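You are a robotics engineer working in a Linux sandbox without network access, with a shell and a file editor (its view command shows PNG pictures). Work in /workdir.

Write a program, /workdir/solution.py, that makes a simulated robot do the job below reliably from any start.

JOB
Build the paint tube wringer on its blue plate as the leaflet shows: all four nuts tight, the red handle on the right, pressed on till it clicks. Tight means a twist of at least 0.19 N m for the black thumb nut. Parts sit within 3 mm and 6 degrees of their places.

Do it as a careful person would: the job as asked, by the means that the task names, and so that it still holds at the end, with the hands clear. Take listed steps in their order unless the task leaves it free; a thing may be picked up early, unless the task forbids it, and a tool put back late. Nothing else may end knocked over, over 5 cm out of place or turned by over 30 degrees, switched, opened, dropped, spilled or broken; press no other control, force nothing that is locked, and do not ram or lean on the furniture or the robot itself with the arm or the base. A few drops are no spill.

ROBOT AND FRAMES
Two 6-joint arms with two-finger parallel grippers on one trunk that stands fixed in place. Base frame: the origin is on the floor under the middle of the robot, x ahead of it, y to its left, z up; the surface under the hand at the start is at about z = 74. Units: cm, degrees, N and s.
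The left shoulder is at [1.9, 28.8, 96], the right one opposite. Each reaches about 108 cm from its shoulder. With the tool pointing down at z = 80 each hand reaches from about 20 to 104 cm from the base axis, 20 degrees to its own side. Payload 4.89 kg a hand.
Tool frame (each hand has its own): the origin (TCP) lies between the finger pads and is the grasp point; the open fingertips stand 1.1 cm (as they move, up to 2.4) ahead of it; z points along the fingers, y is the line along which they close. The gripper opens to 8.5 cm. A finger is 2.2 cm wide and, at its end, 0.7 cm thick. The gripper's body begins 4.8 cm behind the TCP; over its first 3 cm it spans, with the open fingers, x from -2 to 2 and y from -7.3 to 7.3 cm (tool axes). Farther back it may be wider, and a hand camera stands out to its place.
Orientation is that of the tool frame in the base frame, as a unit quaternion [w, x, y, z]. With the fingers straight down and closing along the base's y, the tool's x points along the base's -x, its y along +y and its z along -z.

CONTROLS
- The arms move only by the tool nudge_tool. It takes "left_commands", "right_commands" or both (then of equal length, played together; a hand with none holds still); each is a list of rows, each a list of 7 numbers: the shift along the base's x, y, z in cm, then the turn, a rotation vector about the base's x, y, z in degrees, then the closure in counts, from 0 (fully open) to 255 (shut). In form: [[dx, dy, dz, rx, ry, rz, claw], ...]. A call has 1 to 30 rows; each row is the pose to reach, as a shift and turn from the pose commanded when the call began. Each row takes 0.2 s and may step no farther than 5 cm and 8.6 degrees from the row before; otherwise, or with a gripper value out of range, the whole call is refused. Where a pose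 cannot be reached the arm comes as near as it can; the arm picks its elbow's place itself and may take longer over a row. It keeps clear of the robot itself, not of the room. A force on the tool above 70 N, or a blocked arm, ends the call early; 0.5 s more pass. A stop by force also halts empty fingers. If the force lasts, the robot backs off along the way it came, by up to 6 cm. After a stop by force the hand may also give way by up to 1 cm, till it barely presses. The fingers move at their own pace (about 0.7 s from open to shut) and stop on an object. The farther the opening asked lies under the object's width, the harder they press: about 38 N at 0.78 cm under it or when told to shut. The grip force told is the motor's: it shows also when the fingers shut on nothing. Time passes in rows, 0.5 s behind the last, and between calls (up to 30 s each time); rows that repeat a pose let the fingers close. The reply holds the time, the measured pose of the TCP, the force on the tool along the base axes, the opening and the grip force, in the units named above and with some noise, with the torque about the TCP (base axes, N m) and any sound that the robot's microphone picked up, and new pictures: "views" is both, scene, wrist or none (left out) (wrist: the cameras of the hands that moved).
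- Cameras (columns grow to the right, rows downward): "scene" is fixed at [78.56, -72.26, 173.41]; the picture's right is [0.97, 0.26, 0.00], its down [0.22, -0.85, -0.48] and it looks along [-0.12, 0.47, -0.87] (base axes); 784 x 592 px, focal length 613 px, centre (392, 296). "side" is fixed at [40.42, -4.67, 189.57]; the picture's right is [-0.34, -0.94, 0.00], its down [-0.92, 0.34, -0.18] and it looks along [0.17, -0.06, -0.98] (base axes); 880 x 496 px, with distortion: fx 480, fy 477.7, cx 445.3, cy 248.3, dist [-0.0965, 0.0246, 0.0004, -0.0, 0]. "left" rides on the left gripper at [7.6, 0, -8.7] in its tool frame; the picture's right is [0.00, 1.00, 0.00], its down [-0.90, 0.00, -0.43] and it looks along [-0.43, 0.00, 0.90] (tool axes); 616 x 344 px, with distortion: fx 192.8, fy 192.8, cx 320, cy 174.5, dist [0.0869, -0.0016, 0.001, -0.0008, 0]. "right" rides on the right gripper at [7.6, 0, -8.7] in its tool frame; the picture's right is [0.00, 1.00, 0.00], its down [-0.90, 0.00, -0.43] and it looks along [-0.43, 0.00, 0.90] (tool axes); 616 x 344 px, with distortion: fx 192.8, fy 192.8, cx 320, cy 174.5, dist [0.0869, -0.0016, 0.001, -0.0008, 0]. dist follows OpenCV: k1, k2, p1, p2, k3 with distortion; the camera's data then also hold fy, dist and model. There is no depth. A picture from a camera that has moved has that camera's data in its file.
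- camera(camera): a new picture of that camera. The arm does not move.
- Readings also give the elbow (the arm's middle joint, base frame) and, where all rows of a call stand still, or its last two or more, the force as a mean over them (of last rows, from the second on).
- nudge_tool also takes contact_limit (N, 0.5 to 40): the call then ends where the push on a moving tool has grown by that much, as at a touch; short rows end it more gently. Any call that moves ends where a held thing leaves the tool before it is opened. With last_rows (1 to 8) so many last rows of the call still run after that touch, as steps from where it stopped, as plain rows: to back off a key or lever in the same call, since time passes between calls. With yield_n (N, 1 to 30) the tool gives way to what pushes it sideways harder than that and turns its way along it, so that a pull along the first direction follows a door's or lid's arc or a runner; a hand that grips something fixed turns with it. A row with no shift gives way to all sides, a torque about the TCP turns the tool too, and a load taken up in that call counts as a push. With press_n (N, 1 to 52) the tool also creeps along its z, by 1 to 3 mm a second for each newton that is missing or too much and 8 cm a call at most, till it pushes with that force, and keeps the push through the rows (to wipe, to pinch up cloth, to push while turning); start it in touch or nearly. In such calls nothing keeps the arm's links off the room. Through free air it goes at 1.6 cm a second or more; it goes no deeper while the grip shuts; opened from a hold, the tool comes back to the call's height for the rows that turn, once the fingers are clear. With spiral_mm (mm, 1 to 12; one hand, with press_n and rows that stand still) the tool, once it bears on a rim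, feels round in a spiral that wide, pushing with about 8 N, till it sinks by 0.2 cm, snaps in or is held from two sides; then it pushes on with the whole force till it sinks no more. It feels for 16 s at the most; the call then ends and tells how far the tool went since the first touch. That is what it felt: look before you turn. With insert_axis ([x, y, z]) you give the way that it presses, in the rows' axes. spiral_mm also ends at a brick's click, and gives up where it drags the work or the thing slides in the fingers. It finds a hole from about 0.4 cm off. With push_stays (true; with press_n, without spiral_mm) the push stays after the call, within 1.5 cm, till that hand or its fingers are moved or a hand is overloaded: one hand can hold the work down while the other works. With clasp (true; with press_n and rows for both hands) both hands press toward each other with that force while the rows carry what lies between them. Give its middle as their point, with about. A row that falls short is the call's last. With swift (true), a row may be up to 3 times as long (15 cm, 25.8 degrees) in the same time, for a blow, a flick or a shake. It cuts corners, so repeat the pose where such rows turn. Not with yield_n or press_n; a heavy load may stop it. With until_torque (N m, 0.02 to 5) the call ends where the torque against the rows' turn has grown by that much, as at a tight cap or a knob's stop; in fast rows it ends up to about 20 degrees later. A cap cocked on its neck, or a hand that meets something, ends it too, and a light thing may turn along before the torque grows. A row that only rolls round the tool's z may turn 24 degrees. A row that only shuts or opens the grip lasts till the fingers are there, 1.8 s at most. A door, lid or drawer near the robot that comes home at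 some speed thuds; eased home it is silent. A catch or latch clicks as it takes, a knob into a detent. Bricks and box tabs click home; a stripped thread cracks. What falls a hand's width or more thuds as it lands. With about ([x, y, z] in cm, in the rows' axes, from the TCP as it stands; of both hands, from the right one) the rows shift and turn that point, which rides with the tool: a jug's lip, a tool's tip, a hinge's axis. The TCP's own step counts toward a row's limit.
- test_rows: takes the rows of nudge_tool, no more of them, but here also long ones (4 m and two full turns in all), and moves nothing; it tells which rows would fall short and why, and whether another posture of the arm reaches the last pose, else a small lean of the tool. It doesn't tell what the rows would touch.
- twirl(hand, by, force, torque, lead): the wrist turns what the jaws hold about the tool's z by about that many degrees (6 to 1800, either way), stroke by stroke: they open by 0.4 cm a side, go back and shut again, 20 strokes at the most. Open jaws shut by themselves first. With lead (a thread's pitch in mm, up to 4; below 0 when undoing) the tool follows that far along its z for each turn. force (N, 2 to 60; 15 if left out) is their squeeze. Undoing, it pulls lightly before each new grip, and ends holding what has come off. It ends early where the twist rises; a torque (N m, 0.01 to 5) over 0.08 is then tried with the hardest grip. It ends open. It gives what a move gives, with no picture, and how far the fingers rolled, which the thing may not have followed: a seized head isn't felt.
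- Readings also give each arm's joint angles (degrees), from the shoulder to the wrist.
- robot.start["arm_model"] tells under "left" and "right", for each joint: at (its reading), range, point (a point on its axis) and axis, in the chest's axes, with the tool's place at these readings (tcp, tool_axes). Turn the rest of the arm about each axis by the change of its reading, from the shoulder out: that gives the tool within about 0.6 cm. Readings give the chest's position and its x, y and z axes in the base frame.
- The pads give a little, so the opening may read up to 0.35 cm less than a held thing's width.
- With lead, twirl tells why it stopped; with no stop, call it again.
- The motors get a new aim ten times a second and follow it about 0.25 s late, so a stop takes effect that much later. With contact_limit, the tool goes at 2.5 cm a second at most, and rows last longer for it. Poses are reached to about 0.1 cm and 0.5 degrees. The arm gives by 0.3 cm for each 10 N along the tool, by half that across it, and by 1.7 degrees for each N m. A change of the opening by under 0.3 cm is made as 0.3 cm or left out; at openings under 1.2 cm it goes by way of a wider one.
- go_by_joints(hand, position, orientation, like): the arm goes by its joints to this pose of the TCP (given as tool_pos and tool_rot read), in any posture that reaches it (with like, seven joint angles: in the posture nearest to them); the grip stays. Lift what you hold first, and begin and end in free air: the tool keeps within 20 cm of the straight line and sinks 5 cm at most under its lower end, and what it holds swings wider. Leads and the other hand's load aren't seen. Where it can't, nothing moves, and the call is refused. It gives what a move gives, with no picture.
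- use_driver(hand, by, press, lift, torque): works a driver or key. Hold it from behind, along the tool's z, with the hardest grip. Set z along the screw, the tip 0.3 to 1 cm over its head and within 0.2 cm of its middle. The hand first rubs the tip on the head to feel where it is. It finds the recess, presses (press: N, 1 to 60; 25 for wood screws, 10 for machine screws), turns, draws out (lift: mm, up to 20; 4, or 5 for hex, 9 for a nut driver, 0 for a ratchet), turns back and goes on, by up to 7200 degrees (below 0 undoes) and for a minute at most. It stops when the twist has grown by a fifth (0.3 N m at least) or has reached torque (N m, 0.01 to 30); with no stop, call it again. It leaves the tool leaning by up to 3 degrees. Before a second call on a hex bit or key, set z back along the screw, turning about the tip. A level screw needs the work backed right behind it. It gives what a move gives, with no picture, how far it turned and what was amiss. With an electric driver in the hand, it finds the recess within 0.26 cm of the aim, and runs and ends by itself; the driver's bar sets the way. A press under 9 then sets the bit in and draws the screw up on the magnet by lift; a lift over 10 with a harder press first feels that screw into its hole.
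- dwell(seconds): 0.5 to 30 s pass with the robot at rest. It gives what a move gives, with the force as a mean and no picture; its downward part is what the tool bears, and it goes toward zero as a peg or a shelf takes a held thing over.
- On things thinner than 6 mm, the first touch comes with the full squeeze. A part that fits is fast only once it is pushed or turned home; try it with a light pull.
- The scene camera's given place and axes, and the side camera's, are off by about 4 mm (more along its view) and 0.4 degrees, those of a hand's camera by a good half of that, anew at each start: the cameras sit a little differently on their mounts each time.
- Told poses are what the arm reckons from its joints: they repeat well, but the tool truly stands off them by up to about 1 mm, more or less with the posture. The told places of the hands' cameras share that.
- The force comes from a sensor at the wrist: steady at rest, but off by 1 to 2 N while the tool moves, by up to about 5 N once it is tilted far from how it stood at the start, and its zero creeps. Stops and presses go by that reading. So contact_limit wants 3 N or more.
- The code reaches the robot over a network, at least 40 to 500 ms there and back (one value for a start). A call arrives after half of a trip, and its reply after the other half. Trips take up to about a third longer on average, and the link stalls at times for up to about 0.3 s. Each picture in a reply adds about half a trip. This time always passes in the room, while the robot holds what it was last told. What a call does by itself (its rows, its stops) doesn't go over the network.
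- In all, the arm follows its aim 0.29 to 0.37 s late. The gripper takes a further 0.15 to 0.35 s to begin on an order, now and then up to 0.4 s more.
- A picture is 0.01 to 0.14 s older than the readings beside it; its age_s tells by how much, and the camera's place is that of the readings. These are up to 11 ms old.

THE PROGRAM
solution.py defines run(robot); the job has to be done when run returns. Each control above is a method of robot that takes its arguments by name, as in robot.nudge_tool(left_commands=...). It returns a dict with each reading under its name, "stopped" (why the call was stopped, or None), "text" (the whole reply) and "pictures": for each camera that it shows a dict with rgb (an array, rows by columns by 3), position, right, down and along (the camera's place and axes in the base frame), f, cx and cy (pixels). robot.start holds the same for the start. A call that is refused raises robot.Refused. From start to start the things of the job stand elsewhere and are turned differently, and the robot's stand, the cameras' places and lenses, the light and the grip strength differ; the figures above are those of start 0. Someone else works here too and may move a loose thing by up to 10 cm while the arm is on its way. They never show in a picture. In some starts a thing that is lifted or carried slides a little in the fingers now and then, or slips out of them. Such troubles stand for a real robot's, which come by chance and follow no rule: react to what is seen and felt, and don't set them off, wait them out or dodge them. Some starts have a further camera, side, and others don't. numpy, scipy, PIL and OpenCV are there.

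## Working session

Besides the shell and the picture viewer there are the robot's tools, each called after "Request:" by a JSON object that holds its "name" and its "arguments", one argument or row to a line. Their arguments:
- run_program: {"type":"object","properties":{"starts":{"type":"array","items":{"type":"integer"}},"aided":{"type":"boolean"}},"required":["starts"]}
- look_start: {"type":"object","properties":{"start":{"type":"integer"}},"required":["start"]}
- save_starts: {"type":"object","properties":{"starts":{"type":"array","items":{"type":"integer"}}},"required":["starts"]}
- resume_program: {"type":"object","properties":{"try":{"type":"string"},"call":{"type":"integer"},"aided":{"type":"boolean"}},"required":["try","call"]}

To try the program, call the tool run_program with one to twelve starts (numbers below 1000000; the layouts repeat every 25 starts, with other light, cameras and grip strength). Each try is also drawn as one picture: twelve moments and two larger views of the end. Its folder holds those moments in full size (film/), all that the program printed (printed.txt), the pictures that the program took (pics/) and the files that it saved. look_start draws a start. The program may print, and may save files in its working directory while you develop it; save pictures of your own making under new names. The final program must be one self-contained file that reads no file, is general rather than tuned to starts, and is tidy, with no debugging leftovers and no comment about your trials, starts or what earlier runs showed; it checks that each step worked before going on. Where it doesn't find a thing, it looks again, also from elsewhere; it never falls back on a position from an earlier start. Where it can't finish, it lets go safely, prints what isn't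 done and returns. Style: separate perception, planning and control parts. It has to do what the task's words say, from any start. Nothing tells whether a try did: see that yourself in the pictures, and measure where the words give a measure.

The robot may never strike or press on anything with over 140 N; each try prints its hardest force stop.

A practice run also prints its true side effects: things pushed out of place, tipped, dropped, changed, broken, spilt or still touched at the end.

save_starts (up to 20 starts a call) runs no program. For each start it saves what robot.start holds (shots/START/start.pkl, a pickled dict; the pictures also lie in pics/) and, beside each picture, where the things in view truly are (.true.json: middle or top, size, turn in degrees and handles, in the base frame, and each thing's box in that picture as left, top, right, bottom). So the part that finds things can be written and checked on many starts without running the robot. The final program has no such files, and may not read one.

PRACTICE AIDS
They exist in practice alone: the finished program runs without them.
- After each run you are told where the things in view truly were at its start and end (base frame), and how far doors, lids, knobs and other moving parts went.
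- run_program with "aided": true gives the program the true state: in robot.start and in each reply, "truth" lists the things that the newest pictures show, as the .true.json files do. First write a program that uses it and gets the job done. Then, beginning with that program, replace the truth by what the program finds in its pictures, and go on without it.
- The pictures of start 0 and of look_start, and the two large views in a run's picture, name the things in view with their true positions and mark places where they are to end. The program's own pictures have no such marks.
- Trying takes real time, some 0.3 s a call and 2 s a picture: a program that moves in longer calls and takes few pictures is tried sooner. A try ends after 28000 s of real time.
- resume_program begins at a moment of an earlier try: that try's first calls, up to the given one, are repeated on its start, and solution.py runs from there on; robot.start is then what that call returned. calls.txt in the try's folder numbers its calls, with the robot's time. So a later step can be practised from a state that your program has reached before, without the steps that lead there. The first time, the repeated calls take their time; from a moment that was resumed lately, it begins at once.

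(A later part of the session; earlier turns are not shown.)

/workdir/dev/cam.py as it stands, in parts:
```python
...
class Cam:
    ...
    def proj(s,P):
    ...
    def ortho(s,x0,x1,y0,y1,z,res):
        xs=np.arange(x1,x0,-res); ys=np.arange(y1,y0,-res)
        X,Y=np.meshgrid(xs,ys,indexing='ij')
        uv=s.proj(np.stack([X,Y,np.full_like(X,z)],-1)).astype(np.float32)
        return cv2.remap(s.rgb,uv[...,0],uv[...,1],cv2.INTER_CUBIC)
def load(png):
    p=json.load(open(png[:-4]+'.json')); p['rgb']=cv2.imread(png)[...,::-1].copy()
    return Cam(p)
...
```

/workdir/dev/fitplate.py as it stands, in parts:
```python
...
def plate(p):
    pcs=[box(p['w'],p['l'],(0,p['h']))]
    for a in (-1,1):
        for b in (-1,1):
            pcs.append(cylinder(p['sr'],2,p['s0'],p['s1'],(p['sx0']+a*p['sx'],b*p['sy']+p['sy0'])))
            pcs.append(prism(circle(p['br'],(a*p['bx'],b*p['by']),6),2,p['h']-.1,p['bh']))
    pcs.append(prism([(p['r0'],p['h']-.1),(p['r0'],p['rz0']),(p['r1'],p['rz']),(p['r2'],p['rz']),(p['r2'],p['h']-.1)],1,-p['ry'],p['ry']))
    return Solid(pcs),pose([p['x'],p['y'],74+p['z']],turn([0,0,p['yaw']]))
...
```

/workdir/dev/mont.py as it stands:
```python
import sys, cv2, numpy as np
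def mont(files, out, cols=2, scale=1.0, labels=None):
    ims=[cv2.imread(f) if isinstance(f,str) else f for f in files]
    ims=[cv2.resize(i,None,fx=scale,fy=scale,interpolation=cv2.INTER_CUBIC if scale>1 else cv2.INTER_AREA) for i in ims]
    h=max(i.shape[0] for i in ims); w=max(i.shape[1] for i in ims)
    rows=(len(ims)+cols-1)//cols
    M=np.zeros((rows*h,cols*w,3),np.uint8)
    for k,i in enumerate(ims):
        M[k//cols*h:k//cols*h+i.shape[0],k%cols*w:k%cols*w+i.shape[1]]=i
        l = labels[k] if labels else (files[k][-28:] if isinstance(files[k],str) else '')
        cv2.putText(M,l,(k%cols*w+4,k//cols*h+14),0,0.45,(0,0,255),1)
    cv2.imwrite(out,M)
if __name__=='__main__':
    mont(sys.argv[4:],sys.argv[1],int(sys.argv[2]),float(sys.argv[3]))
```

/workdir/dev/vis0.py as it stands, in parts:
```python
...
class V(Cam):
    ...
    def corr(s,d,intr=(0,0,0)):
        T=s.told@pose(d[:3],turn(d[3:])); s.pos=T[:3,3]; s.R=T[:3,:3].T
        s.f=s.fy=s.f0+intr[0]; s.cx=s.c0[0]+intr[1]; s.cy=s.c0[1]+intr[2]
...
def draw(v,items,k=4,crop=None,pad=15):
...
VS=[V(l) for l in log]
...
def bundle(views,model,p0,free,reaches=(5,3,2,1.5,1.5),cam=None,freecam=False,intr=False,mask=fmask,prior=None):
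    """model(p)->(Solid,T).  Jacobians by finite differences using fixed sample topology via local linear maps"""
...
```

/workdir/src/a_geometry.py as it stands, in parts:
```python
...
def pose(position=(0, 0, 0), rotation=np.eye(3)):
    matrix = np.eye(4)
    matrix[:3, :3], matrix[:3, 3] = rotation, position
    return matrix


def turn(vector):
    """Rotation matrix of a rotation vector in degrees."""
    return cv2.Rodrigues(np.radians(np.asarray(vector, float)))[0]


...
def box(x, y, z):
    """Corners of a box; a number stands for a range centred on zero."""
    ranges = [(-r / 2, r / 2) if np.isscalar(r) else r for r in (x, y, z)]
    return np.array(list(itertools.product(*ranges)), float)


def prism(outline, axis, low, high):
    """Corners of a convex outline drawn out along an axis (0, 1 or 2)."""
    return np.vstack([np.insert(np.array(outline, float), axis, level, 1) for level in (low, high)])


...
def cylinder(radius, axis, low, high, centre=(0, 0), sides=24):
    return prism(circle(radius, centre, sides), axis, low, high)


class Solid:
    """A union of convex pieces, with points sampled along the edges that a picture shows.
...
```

View /workdir/v/a.png

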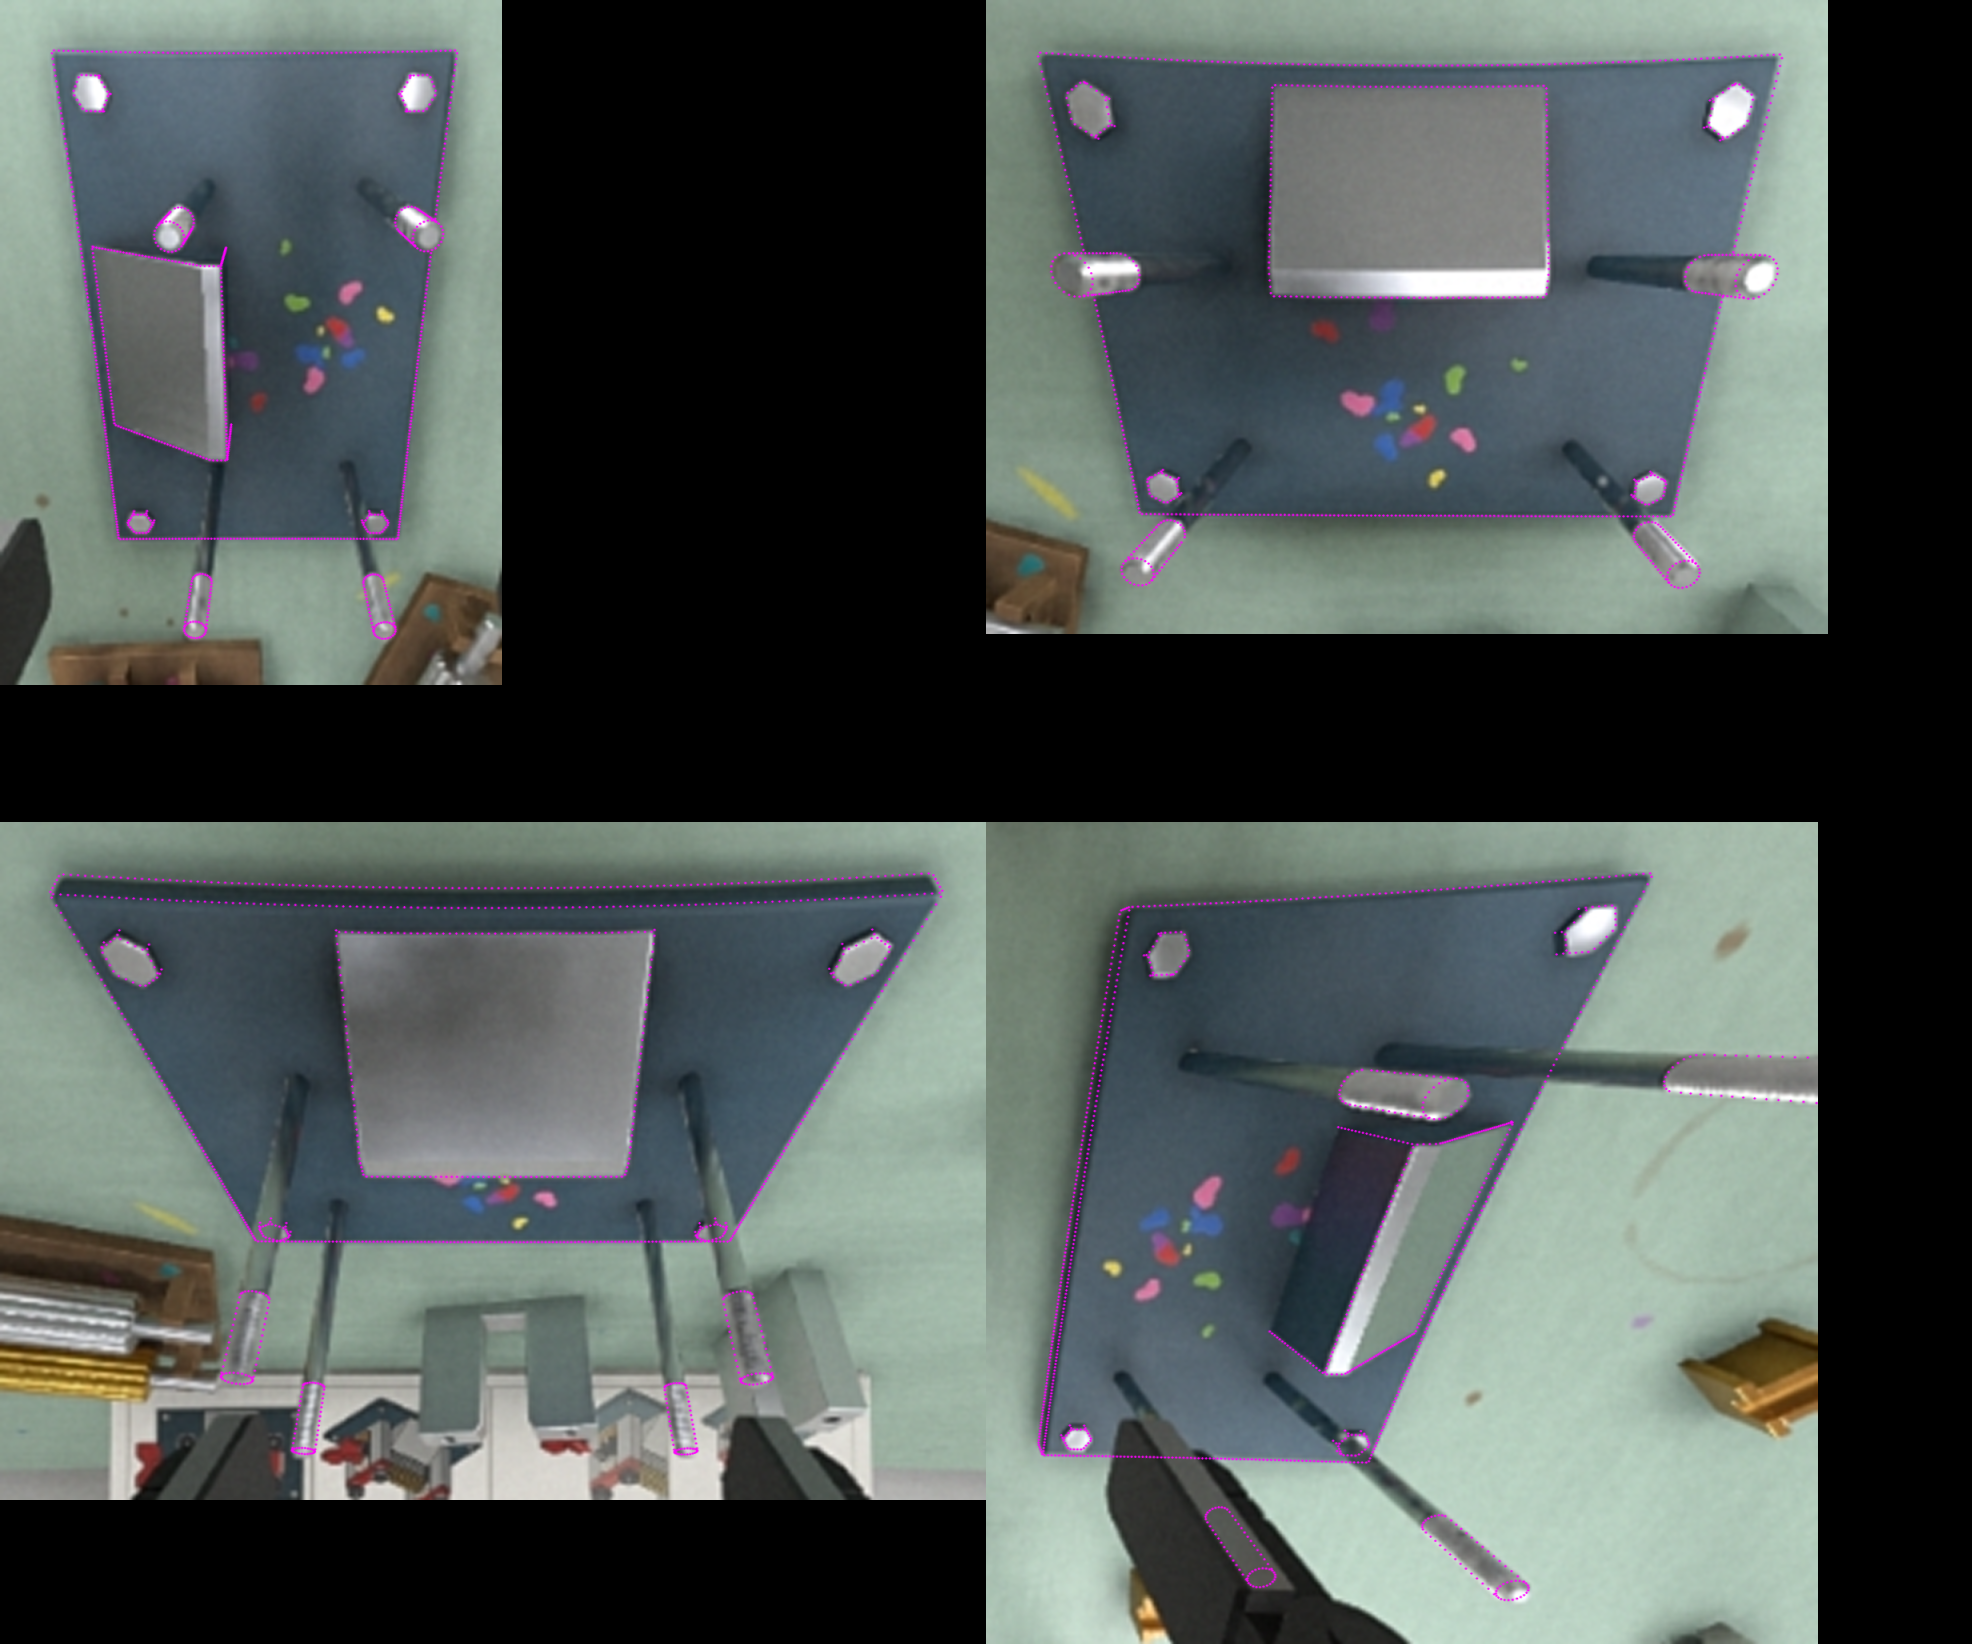

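```bash
cd /workdir/dev; cat > fit2.py <<'E'
from vis0 import *
from fitplate import plate
p,cam=pickle.load(open('/tmp/plate.pkl','rb'))
p.update(w=11.97,l=17.96,h=.8,sr=.3,s0=7.67,s1=9.57,sx0=1.0,sx=2.6,sy=5.3,sy0=0,br=.533,bx=4.9,by=7.9,bh=1.19,r0=-5.56,rz0=.94,r1=-1.59,r2=-1.03,rz=3.68,ry=3.4)
def pad(p):
    pcs=[box((p['x0'],p['x1']),sorted([s*p['y'],s*(p['y']+p['t'])]),(p['z0'],p['z1'])) for s in (-1,1)]
    return Solid(pcs),pose([0,p['yo'],0])
pad.intool=1
for told in (0,1):
  if told:
    for v in VS: v.told=v.told0
  for vs in (VS[:7]+[VS[10]],VS[50:]):
    q,cam=bundle(vs,plate,p,['x','y','yaw'],freecam=True,reaches=(5,4,3,2,1.5))
    if told==0:
        pickle.dump(cam,open('/tmp/cam_%s.pkl'%vs[0].side,'wb'))
        f=dict(x0=-1.1,x1=1.1,y=4.26,t=.7,z0=-2.7,z1=1.1,yo=0)
        f,_=bundle(vs,pad,f,list(f),cam=cam,reaches=(6,4,3,2,1.5),mask=lambda v,uv:uv[:,1]>0)
        S,T=pad(f)
        cv2.imwrite('/workdir/v/%s.png'%vs[0].side,draw(vs[-1],[(S,vs[-1].tool@T)],5))
mont(['/workdir/v/right.png','/workdir/v/left.png'],'/workdir/v/a.png',1)
E
python3 fit2.py | sed "s/, 'w':.*} / /"
```

```text
mad [0.142 0.126 0.141 0.163 0.125 0.149 0.15  0.214] cost 181.83 7818
{'x': 72.507, 'y': -14.053, 'z': 0.0, 'yaw': -0.188 [-0.149 -0.126  0.327 -0.217 -0.272  0.109  0.     0.     0.   ]
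mad [0.135 0.118 0.108 0.116 0.127 0.131 0.106 0.146] cost 168.9 8631
{'x0': -33.626, 'x1': -22.178, 'y': 20.31, 't': 2.361, 'z0': 18.364, 'z1': 36.08, 'yo': 0.463} 
mad [0.17  0.131 0.133 0.116 0.133 0.185] cost 138.09 5854
{'x': 72.524, 'y': -13.978, 'z': 0.0, 'yaw': -0.492 [-0.049 -0.232  0.064 -0.126 -0.056  0.233  0.     0.     0.   ]
mad [0.124 0.129 0.129 0.135 0.139 0.135] cost 156.61 5640
{'x0': -26.62, 'x1': -17.263, 'y': 16.626, 't': 1.952, 'z0': 14.008, 'z1': 28.567, 'yo': 0.033} 
mad [0.146 0.129 0.15  0.192 0.169 0.134 0.169 0.162] cost 187.88 7827
{'x': 72.586, 'y': -14.022, 'z': 0.0, 'yaw': -0.385 [-0.117 -0.159  0.341 -0.26  -0.365  0.283  0.     0.     0.   ]
mad [0.156 0.121 0.146 0.147 0.185 0.154] cost 133.63 5838
{'x': 72.468, 'y': -13.94, 'z': 0.0, 'yaw': 0.628 [-0.197 -0.179  0.057  0.02   0.429 -0.782  0.     0.     0.   ]
```

View /workdir/v/a.png

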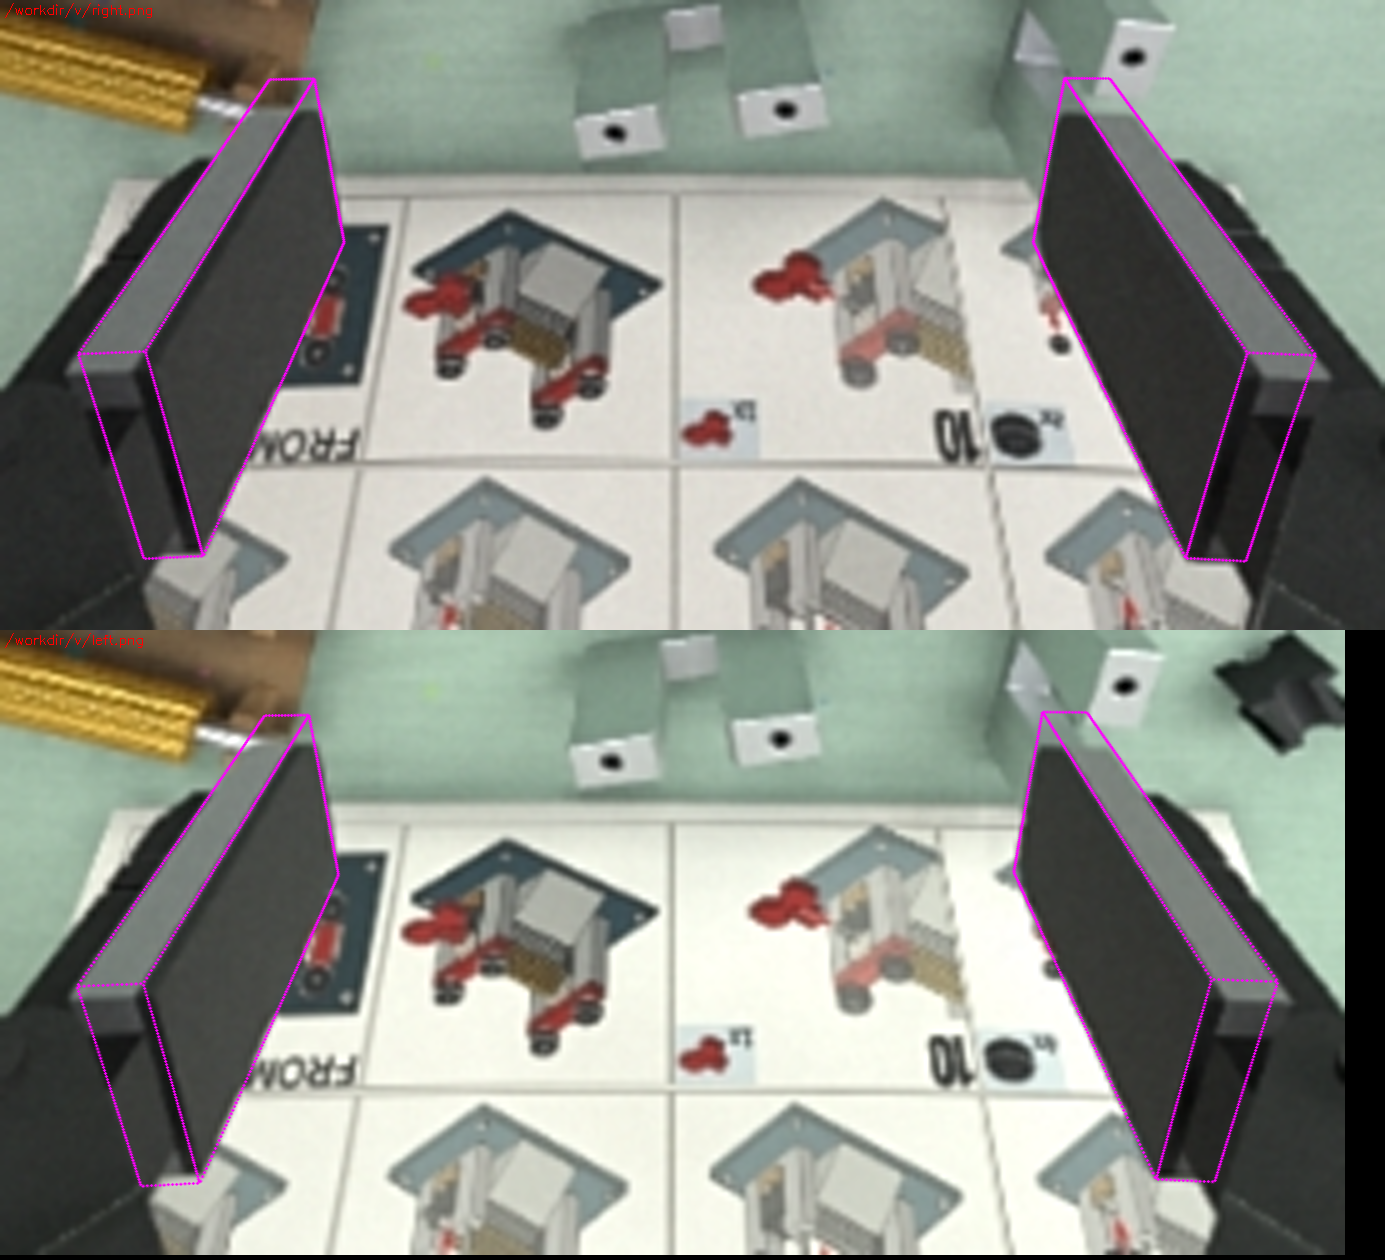

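```bash
cd /workdir/dev; cat > fit3.py <<'E'
from vis0 import *
from fitplate import plate
p,cam=pickle.load(open('/tmp/plate.pkl','rb'))
p.update(w=11.97,l=17.96,h=.8,sr=.3,s0=7.67,s1=9.57,sx0=1.0,sx=2.6,sy=5.3,sy0=0,br=.533,bx=4.9,by=7.9,bh=1.19,r0=-5.56,rz0=.94,r1=-1.59,r2=-1.03,rz=3.68,ry=3.4)
vs=VS[:12]+[VS[20],VS[23],VS[24]]
q,cam=bundle(vs,plate,p,['x','y','yaw','z'],freecam=True,reaches=(4,3,2,1.5),cam=cam)
pickle.dump((q,cam),open('/tmp/plate2.pkl','wb'))
def pad(p):
    pcs=[box((p['x0'],p['x1']),sorted([s*p['y'],s*(p['y']+p['t'])]),(p['z0'],p['z1'])) for s in (-1,1)]
    return Solid(pcs),pose([0,p['yo'],0])
pad.intool=1
ims=[]
for vs,z in ((VS[:11],1.1),([VS[13]],1.6),([VS[14]],2.0),([VS[15]],2.2),([VS[16]],2.3),([VS[17]],2.35)):
    f=dict(x0=-1.1,x1=1.1,y=vs[0].open/2,t=.7,z0=z-3.75,z1=z,yo=0)
    f,_=bundle(vs,pad,f,['x0','x1','t','z0','z1','yo'] if len(vs)>1 else ['z0','z1','yo','y'],cam=cam,reaches=(4,3,2,1.5),mask=lambda v,uv:uv[:,1]>0)
    S,T=pad(f); print(vs[0].open)
    ims.append(draw(vs[-1],[(S,vs[-1].tool@T)],3,crop=[200,180,440,320]))
mont(ims,'/workdir/v/a.png',2)
E
python3 fit3.py | sed "s/, 'w':.*} / /"
```

```text
mad [0.167 0.153 0.14  0.174 0.154 0.167 0.155 0.198 0.213 0.162 0.217 0.26  0.304 0.352 0.423] cost 395.07 13593
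{'x': 72.507, 'y': -14.055, 'z': -0.088, 'yaw': 0.07 [-0.154 -0.178  0.397 -0.242 -0.237 -0.149  0.     0.     0.   ]
mad [0.086 0.079 0.077 0.074 0.075 0.075 0.078 0.081 0.066 0.089 0.092] cost 34.51 2497
{'x0': -1.08, 'x1': 1.324, 'y': 4.265, 't': 0.496, 'z0': -2.694, 'z1': 1.041, 'yo': 0.004} 
8.53
mad [0.199] cost 6.87 224
{'x0': -1.1, 'x1': 1.1, 'y': 3.416, 't': 0.7, 'z0': -2.097, 'z1': 1.62, 'yo': 0.005} 
6.84
mad [0.168] cost 7.28 240
{'x0': -1.1, 'x1': 1.1, 'y': 2.613, 't': 0.7, 'z0': -1.724, 'z1': 1.97, 'yo': 0.003} 
5.18
mad [0.316] cost 9.3 233
{'x0': -1.1, 'x1': 1.1, 'y': 1.757, 't': 0.7, 'z0': -1.476, 'z1': 1.926, 'yo': 0.002} 
3.53
mad [0.326] cost 8.88 233
{'x0': -1.1, 'x1': 1.1, 'y': 1.257, 't': 0.7, 'z0': -1.391, 'z1': 1.993, 'yo': 0.004} 
2.52
mad [0.252] cost 8.51 232
{'x0': -1.1, 'x1': 1.1, 'y': 0.757, 't': 0.7, 'z0': -1.347, 'z1': 2.05, 'yo': 0.001} 
1.51
```

View /workdir/v/a.png

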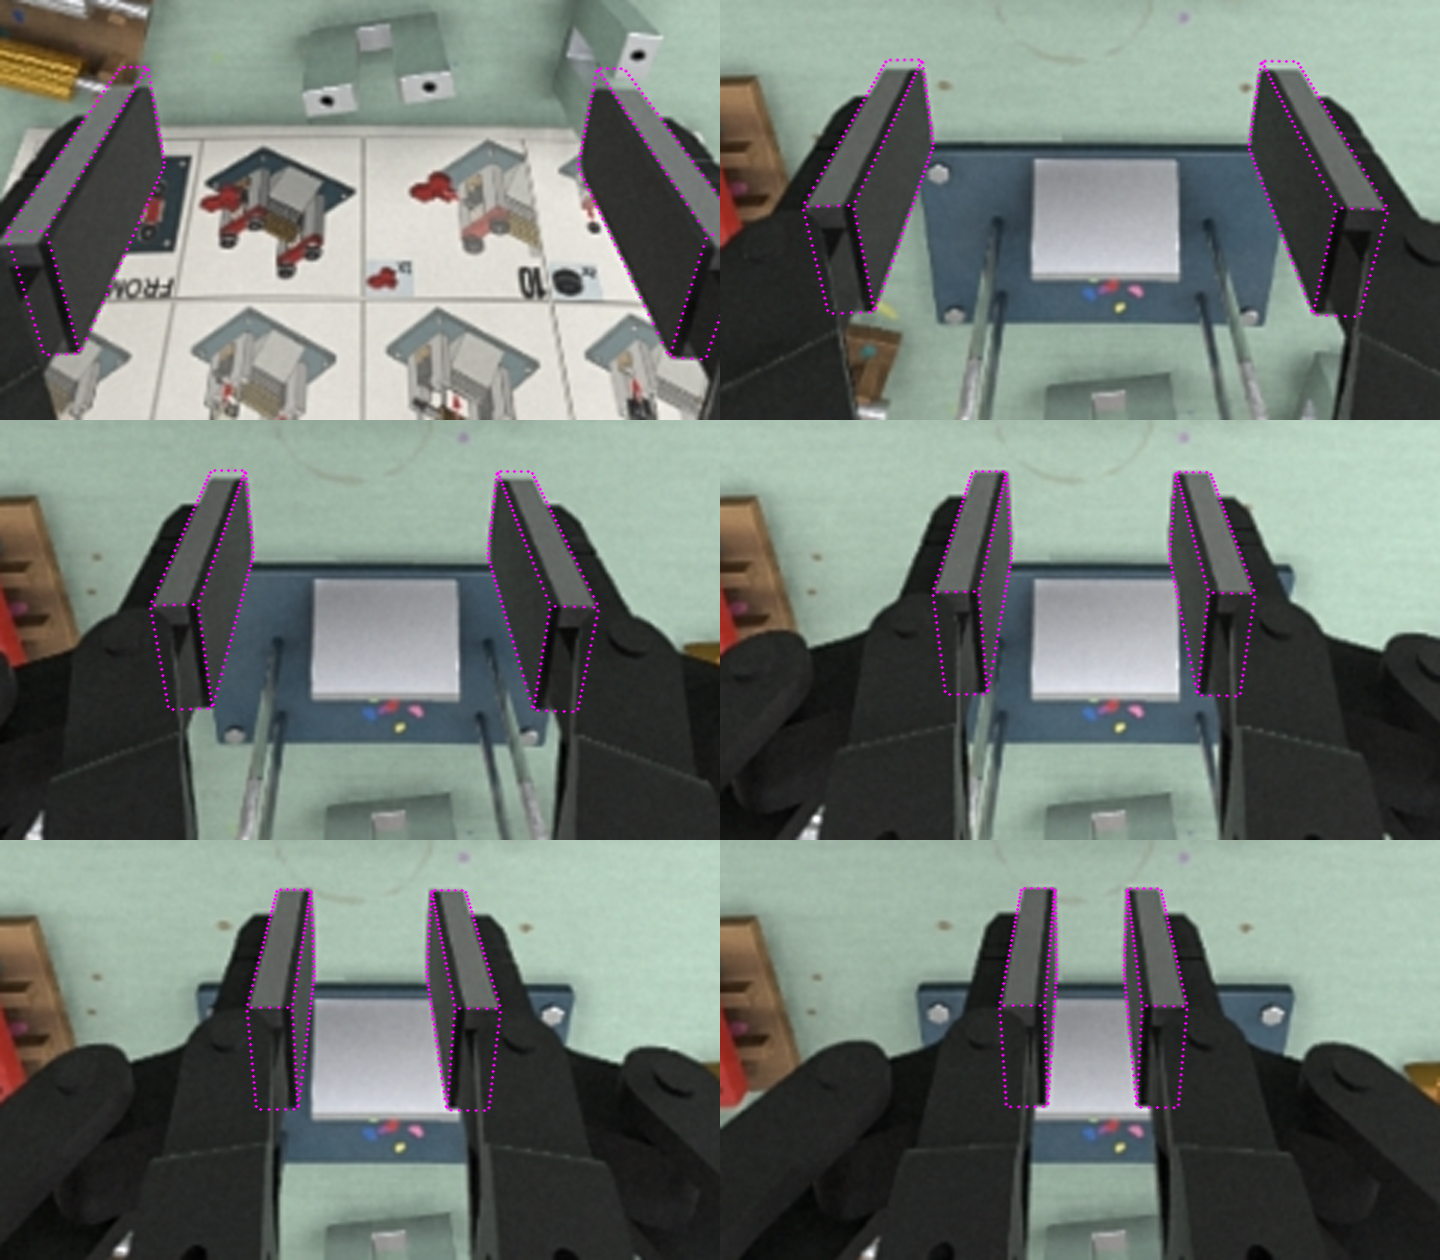

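```bash
cd /workdir/dev; cat > fit4.py <<'E'
from vis0 import *
q,cam=pickle.load(open('/tmp/plate2.pkl','rb'))
for v in VS[:50]: v.corr(cam[:6])
Z0=74-0.088
def T_(p): return pose([p['x'],p['y'],Z0+p.get('z',0)],turn([0,0,p['yaw']]))
def cheek(p):
    pcs=[box(p['t'],sorted([s*p['slot']/2,s*p['l']/2]),(0,p['h'])) for s in (-1,1)]+[box(p['t'],p['slot']+.2,(0,p['sill']))]
    return Solid(pcs,[((0,s*p['hy'],p['h']),Z,p['hr']) for s in(-1,1)]),T_(p)
def block(p):
    g=p['g']; pcs=[]
    for x,w in (((-p['a'],-p['b']),p['fw']),((p['b'],p['a']),p['fw']),((-p['b']-.05,p['b']+.05),p['bw'])):
        lo=0.45 if p['down'] else 0; hi=p['h']-(0.45 if p['up'] else 0)
        pcs.append(box(x,2*g+.1,(lo,hi)))
        for s in (-1,1): pcs.append(box(x,sorted([s*g,s*w]),(0,p['h'])))
    return Solid(pcs,spacing=.1),T_(p)
def bar(p): return Solid([box(p['t'],p['l'],(0,p['h']))],[((0,s*p['hy'],p['h']),Z,p['hr']) for s in(-1,1)]),T_(p)
def nut(p): return Solid([cylinder(p['r'],2,0,p['h'],sides=48)],[((0,0,p['h']),Z,p['hr'])]),T_(p)
def roller(p): return Solid([cylinder(p['r'],0,-p['b'],p['b']),cylinder(p['sr'],0,-p['s0'],p['s1'])]+([cylinder(p['kr'],0,p['s1']-.1,p['k1'])] if 'kr' in p else [])),T_(p)
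def handle(p):
    pcs=[cylinder(p['r'],0,p['h0'],0)]
    for s in(-1,1): pcs.append(prism([(p['x%d'%i],s*p['y%d'%i]) for i in range(6)],2,-p['t'],p['t']))
    return Solid(pcs,[((0,0,0),X,p['hr'])],spacing=.1),T_(p)
if __name__=='__main__':
  ims=[]
  def go(idx,model,p,first,fix=(),k=6):
    vs=[VS[i] for i in idx]
    p,_=bundle(vs,model,p,first,cam=cam,reaches=(5,3,2))
    p,_=bundle(vs,model,p,[k for k in p if k not in fix],cam=cam,reaches=(3,2,2,1.5,1.5))
    S,T=model(p)
    for i in (idx[0],idx[-1]):
        im=draw(VS[i],[(S,T)],k,pad=8); f=450/max(im.shape); ims.append(cv2.resize(im,None,fx=f,fy=f,interpolation=cv2.INTER_AREA))
  P=['x','y','yaw']
  go([20,21,22,23,24],cheek,dict(x=85,y=-13.3,yaw=10,t=1.6,l=7.6,h=6.3,slot=2.4,sill=.9,hy=2.6,hr=.36),P)
  b=dict(a=1.2,b=.88,fw=1.4,bw=1.0,g=.5)
  go([41,42,43],block,dict(x=56.1,y=-9,yaw=48,h=1.5,up=1,down=0,**b),P,('up','down'))
  go([44,45,46],block,dict(x=50.9,y=4.7,yaw=-43,h=1.4,up=0,down=1,**b),P,('up','down'))
  go([36,35],bar,dict(x=67.7,y=-32,z=1.6,yaw=-88,t=1.6,l=7.6,h=1,hy=2.6,hr=.36),P)
  go([38,39,40],nut,dict(x=56.1,y=-37.7,yaw=0,r=1.25,h=1.0,hr=.3),P,('yaw',))
  go([25,26,28,27],roller,dict(x=80.1,y=-31.8,z=2.7,yaw=-114,r=1.15,b=3.9,sr=.5,s0=6.7,s1=6.7),P)
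  go([25,26,28,29,27],roller,dict(x=85.4,y=-33.7,z=2.7,yaw=-114,r=1.15,b=3.9,sr=.5,s0=6.7,s1=6.9,kr=.42,k1=8.4),P)
  mont(ims,'/workdir/v/a.png',4)
  ims=[]
  for i in (30,31,32):
    o=VS[i].ortho(86,95,-56,-46,76.2,0.02); ims.append(o[...,::-1].copy())
  for i in (30,31,32,33,34):
    u=VS[i].proj([90.5,-51,76]).astype(int); ims.append(cv2.resize(VS[i].rgb[max(0,u[1]-50):u[1]+50,u[0]-55:u[0]+55,::-1],None,fx=4.5,fy=4.5,interpolation=cv2.INTER_CUBIC)); print(i,u-[55,min(50,u[1])])
  mont(ims,'/workdir/v/b.png',4)
E
python3 fit4.py | grep -v ^mad
```

```text
{'x': 85.056, 'y': -13.329, 'yaw': 9.881, 't': 1.6, 'l': 7.6, 'h': 6.3, 'slot': 2.4, 'sill': 0.9, 'hy': 2.6, 'hr': 0.36} 
{'x': 85.041, 'y': -13.346, 'yaw': 9.889, 't': 1.566, 'l': 7.545, 'h': 6.356, 'slot': 2.035, 'sill': 0.853, 'hy': 2.605, 'hr': 0.322} 
{'x': 56.157, 'y': -9.068, 'yaw': 47.891, 'h': 1.5, 'up': 1.0, 'down': 0.0, 'a': 1.2, 'b': 0.88, 'fw': 1.4, 'bw': 1.0, 'g': 0.5} 
{'x': 56.144, 'y': -9.064, 'yaw': 47.94, 'h': 1.573, 'up': 1.0, 'down': 0.0, 'a': 1.198, 'b': 0.844, 'fw': 1.393, 'bw': 0.976, 'g': 0.528} 
{'x': 50.937, 'y': 4.631, 'yaw': -42.728, 'h': 1.4, 'up': 0.0, 'down': 1.0, 'a': 1.2, 'b': 0.88, 'fw': 1.4, 'bw': 1.0, 'g': 0.5} 
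{'x': 50.902, 'y': 4.663, 'yaw': -42.671, 'h': 1.502, 'up': 0.0, 'down': 1.0, 'a': 1.221, 'b': 0.818, 'fw': 1.395, 'bw': 0.967, 'g': 0.502} 
{'x': 67.716, 'y': -31.994, 'z': 1.6, 'yaw': -88.15, 't': 1.6, 'l': 7.6, 'h': 1.0, 'hy': 2.6, 'hr': 0.36} 
{'x': 67.691, 'y': -31.982, 'z': 1.766, 'yaw': -87.97, 't': 1.593, 'l': 7.554, 'h': 0.926, 'hy': 2.603, 'hr': 0.337} 
{'x': 55.982, 'y': -37.752, 'yaw': 0.108, 'r': 1.25, 'h': 1.0, 'hr': 0.3} 
{'x': 56.074, 'y': -37.739, 'yaw': 0.108, 'r': 1.152, 'h': 1.408, 'hr': 0.273} 
{'x': 80.052, 'y': -31.84, 'z': 2.7, 'yaw': -112.415, 'r': 1.15, 'b': 3.9, 'sr': 0.5, 's0': 6.7, 's1': 6.7} 
{'x': 80.092, 'y': -31.832, 'z': 2.844, 'yaw': -111.084, 'r': 1.067, 'b': 3.878, 'sr': 0.314, 's0': 6.613, 's1': 6.63} 
{'x': 85.476, 'y': -33.671, 'z': 2.7, 'yaw': -113.159, 'r': 1.15, 'b': 3.9, 'sr': 0.5, 's0': 6.7, 's1': 6.9, 'kr': 0.42, 'k1': 8.4} 
{'x': 85.421, 'y': -33.678, 'z': 2.821, 'yaw': -111.215, 'r': 1.077, 'b': 3.874, 'sr': 0.33, 's0': 6.645, 's1': 6.811, 'kr': 0.177, 'k1': 8.376} 
30 [268 144]
31 [267 143]
32 [267 144]
33 [331 100]
34 [270 115]
```

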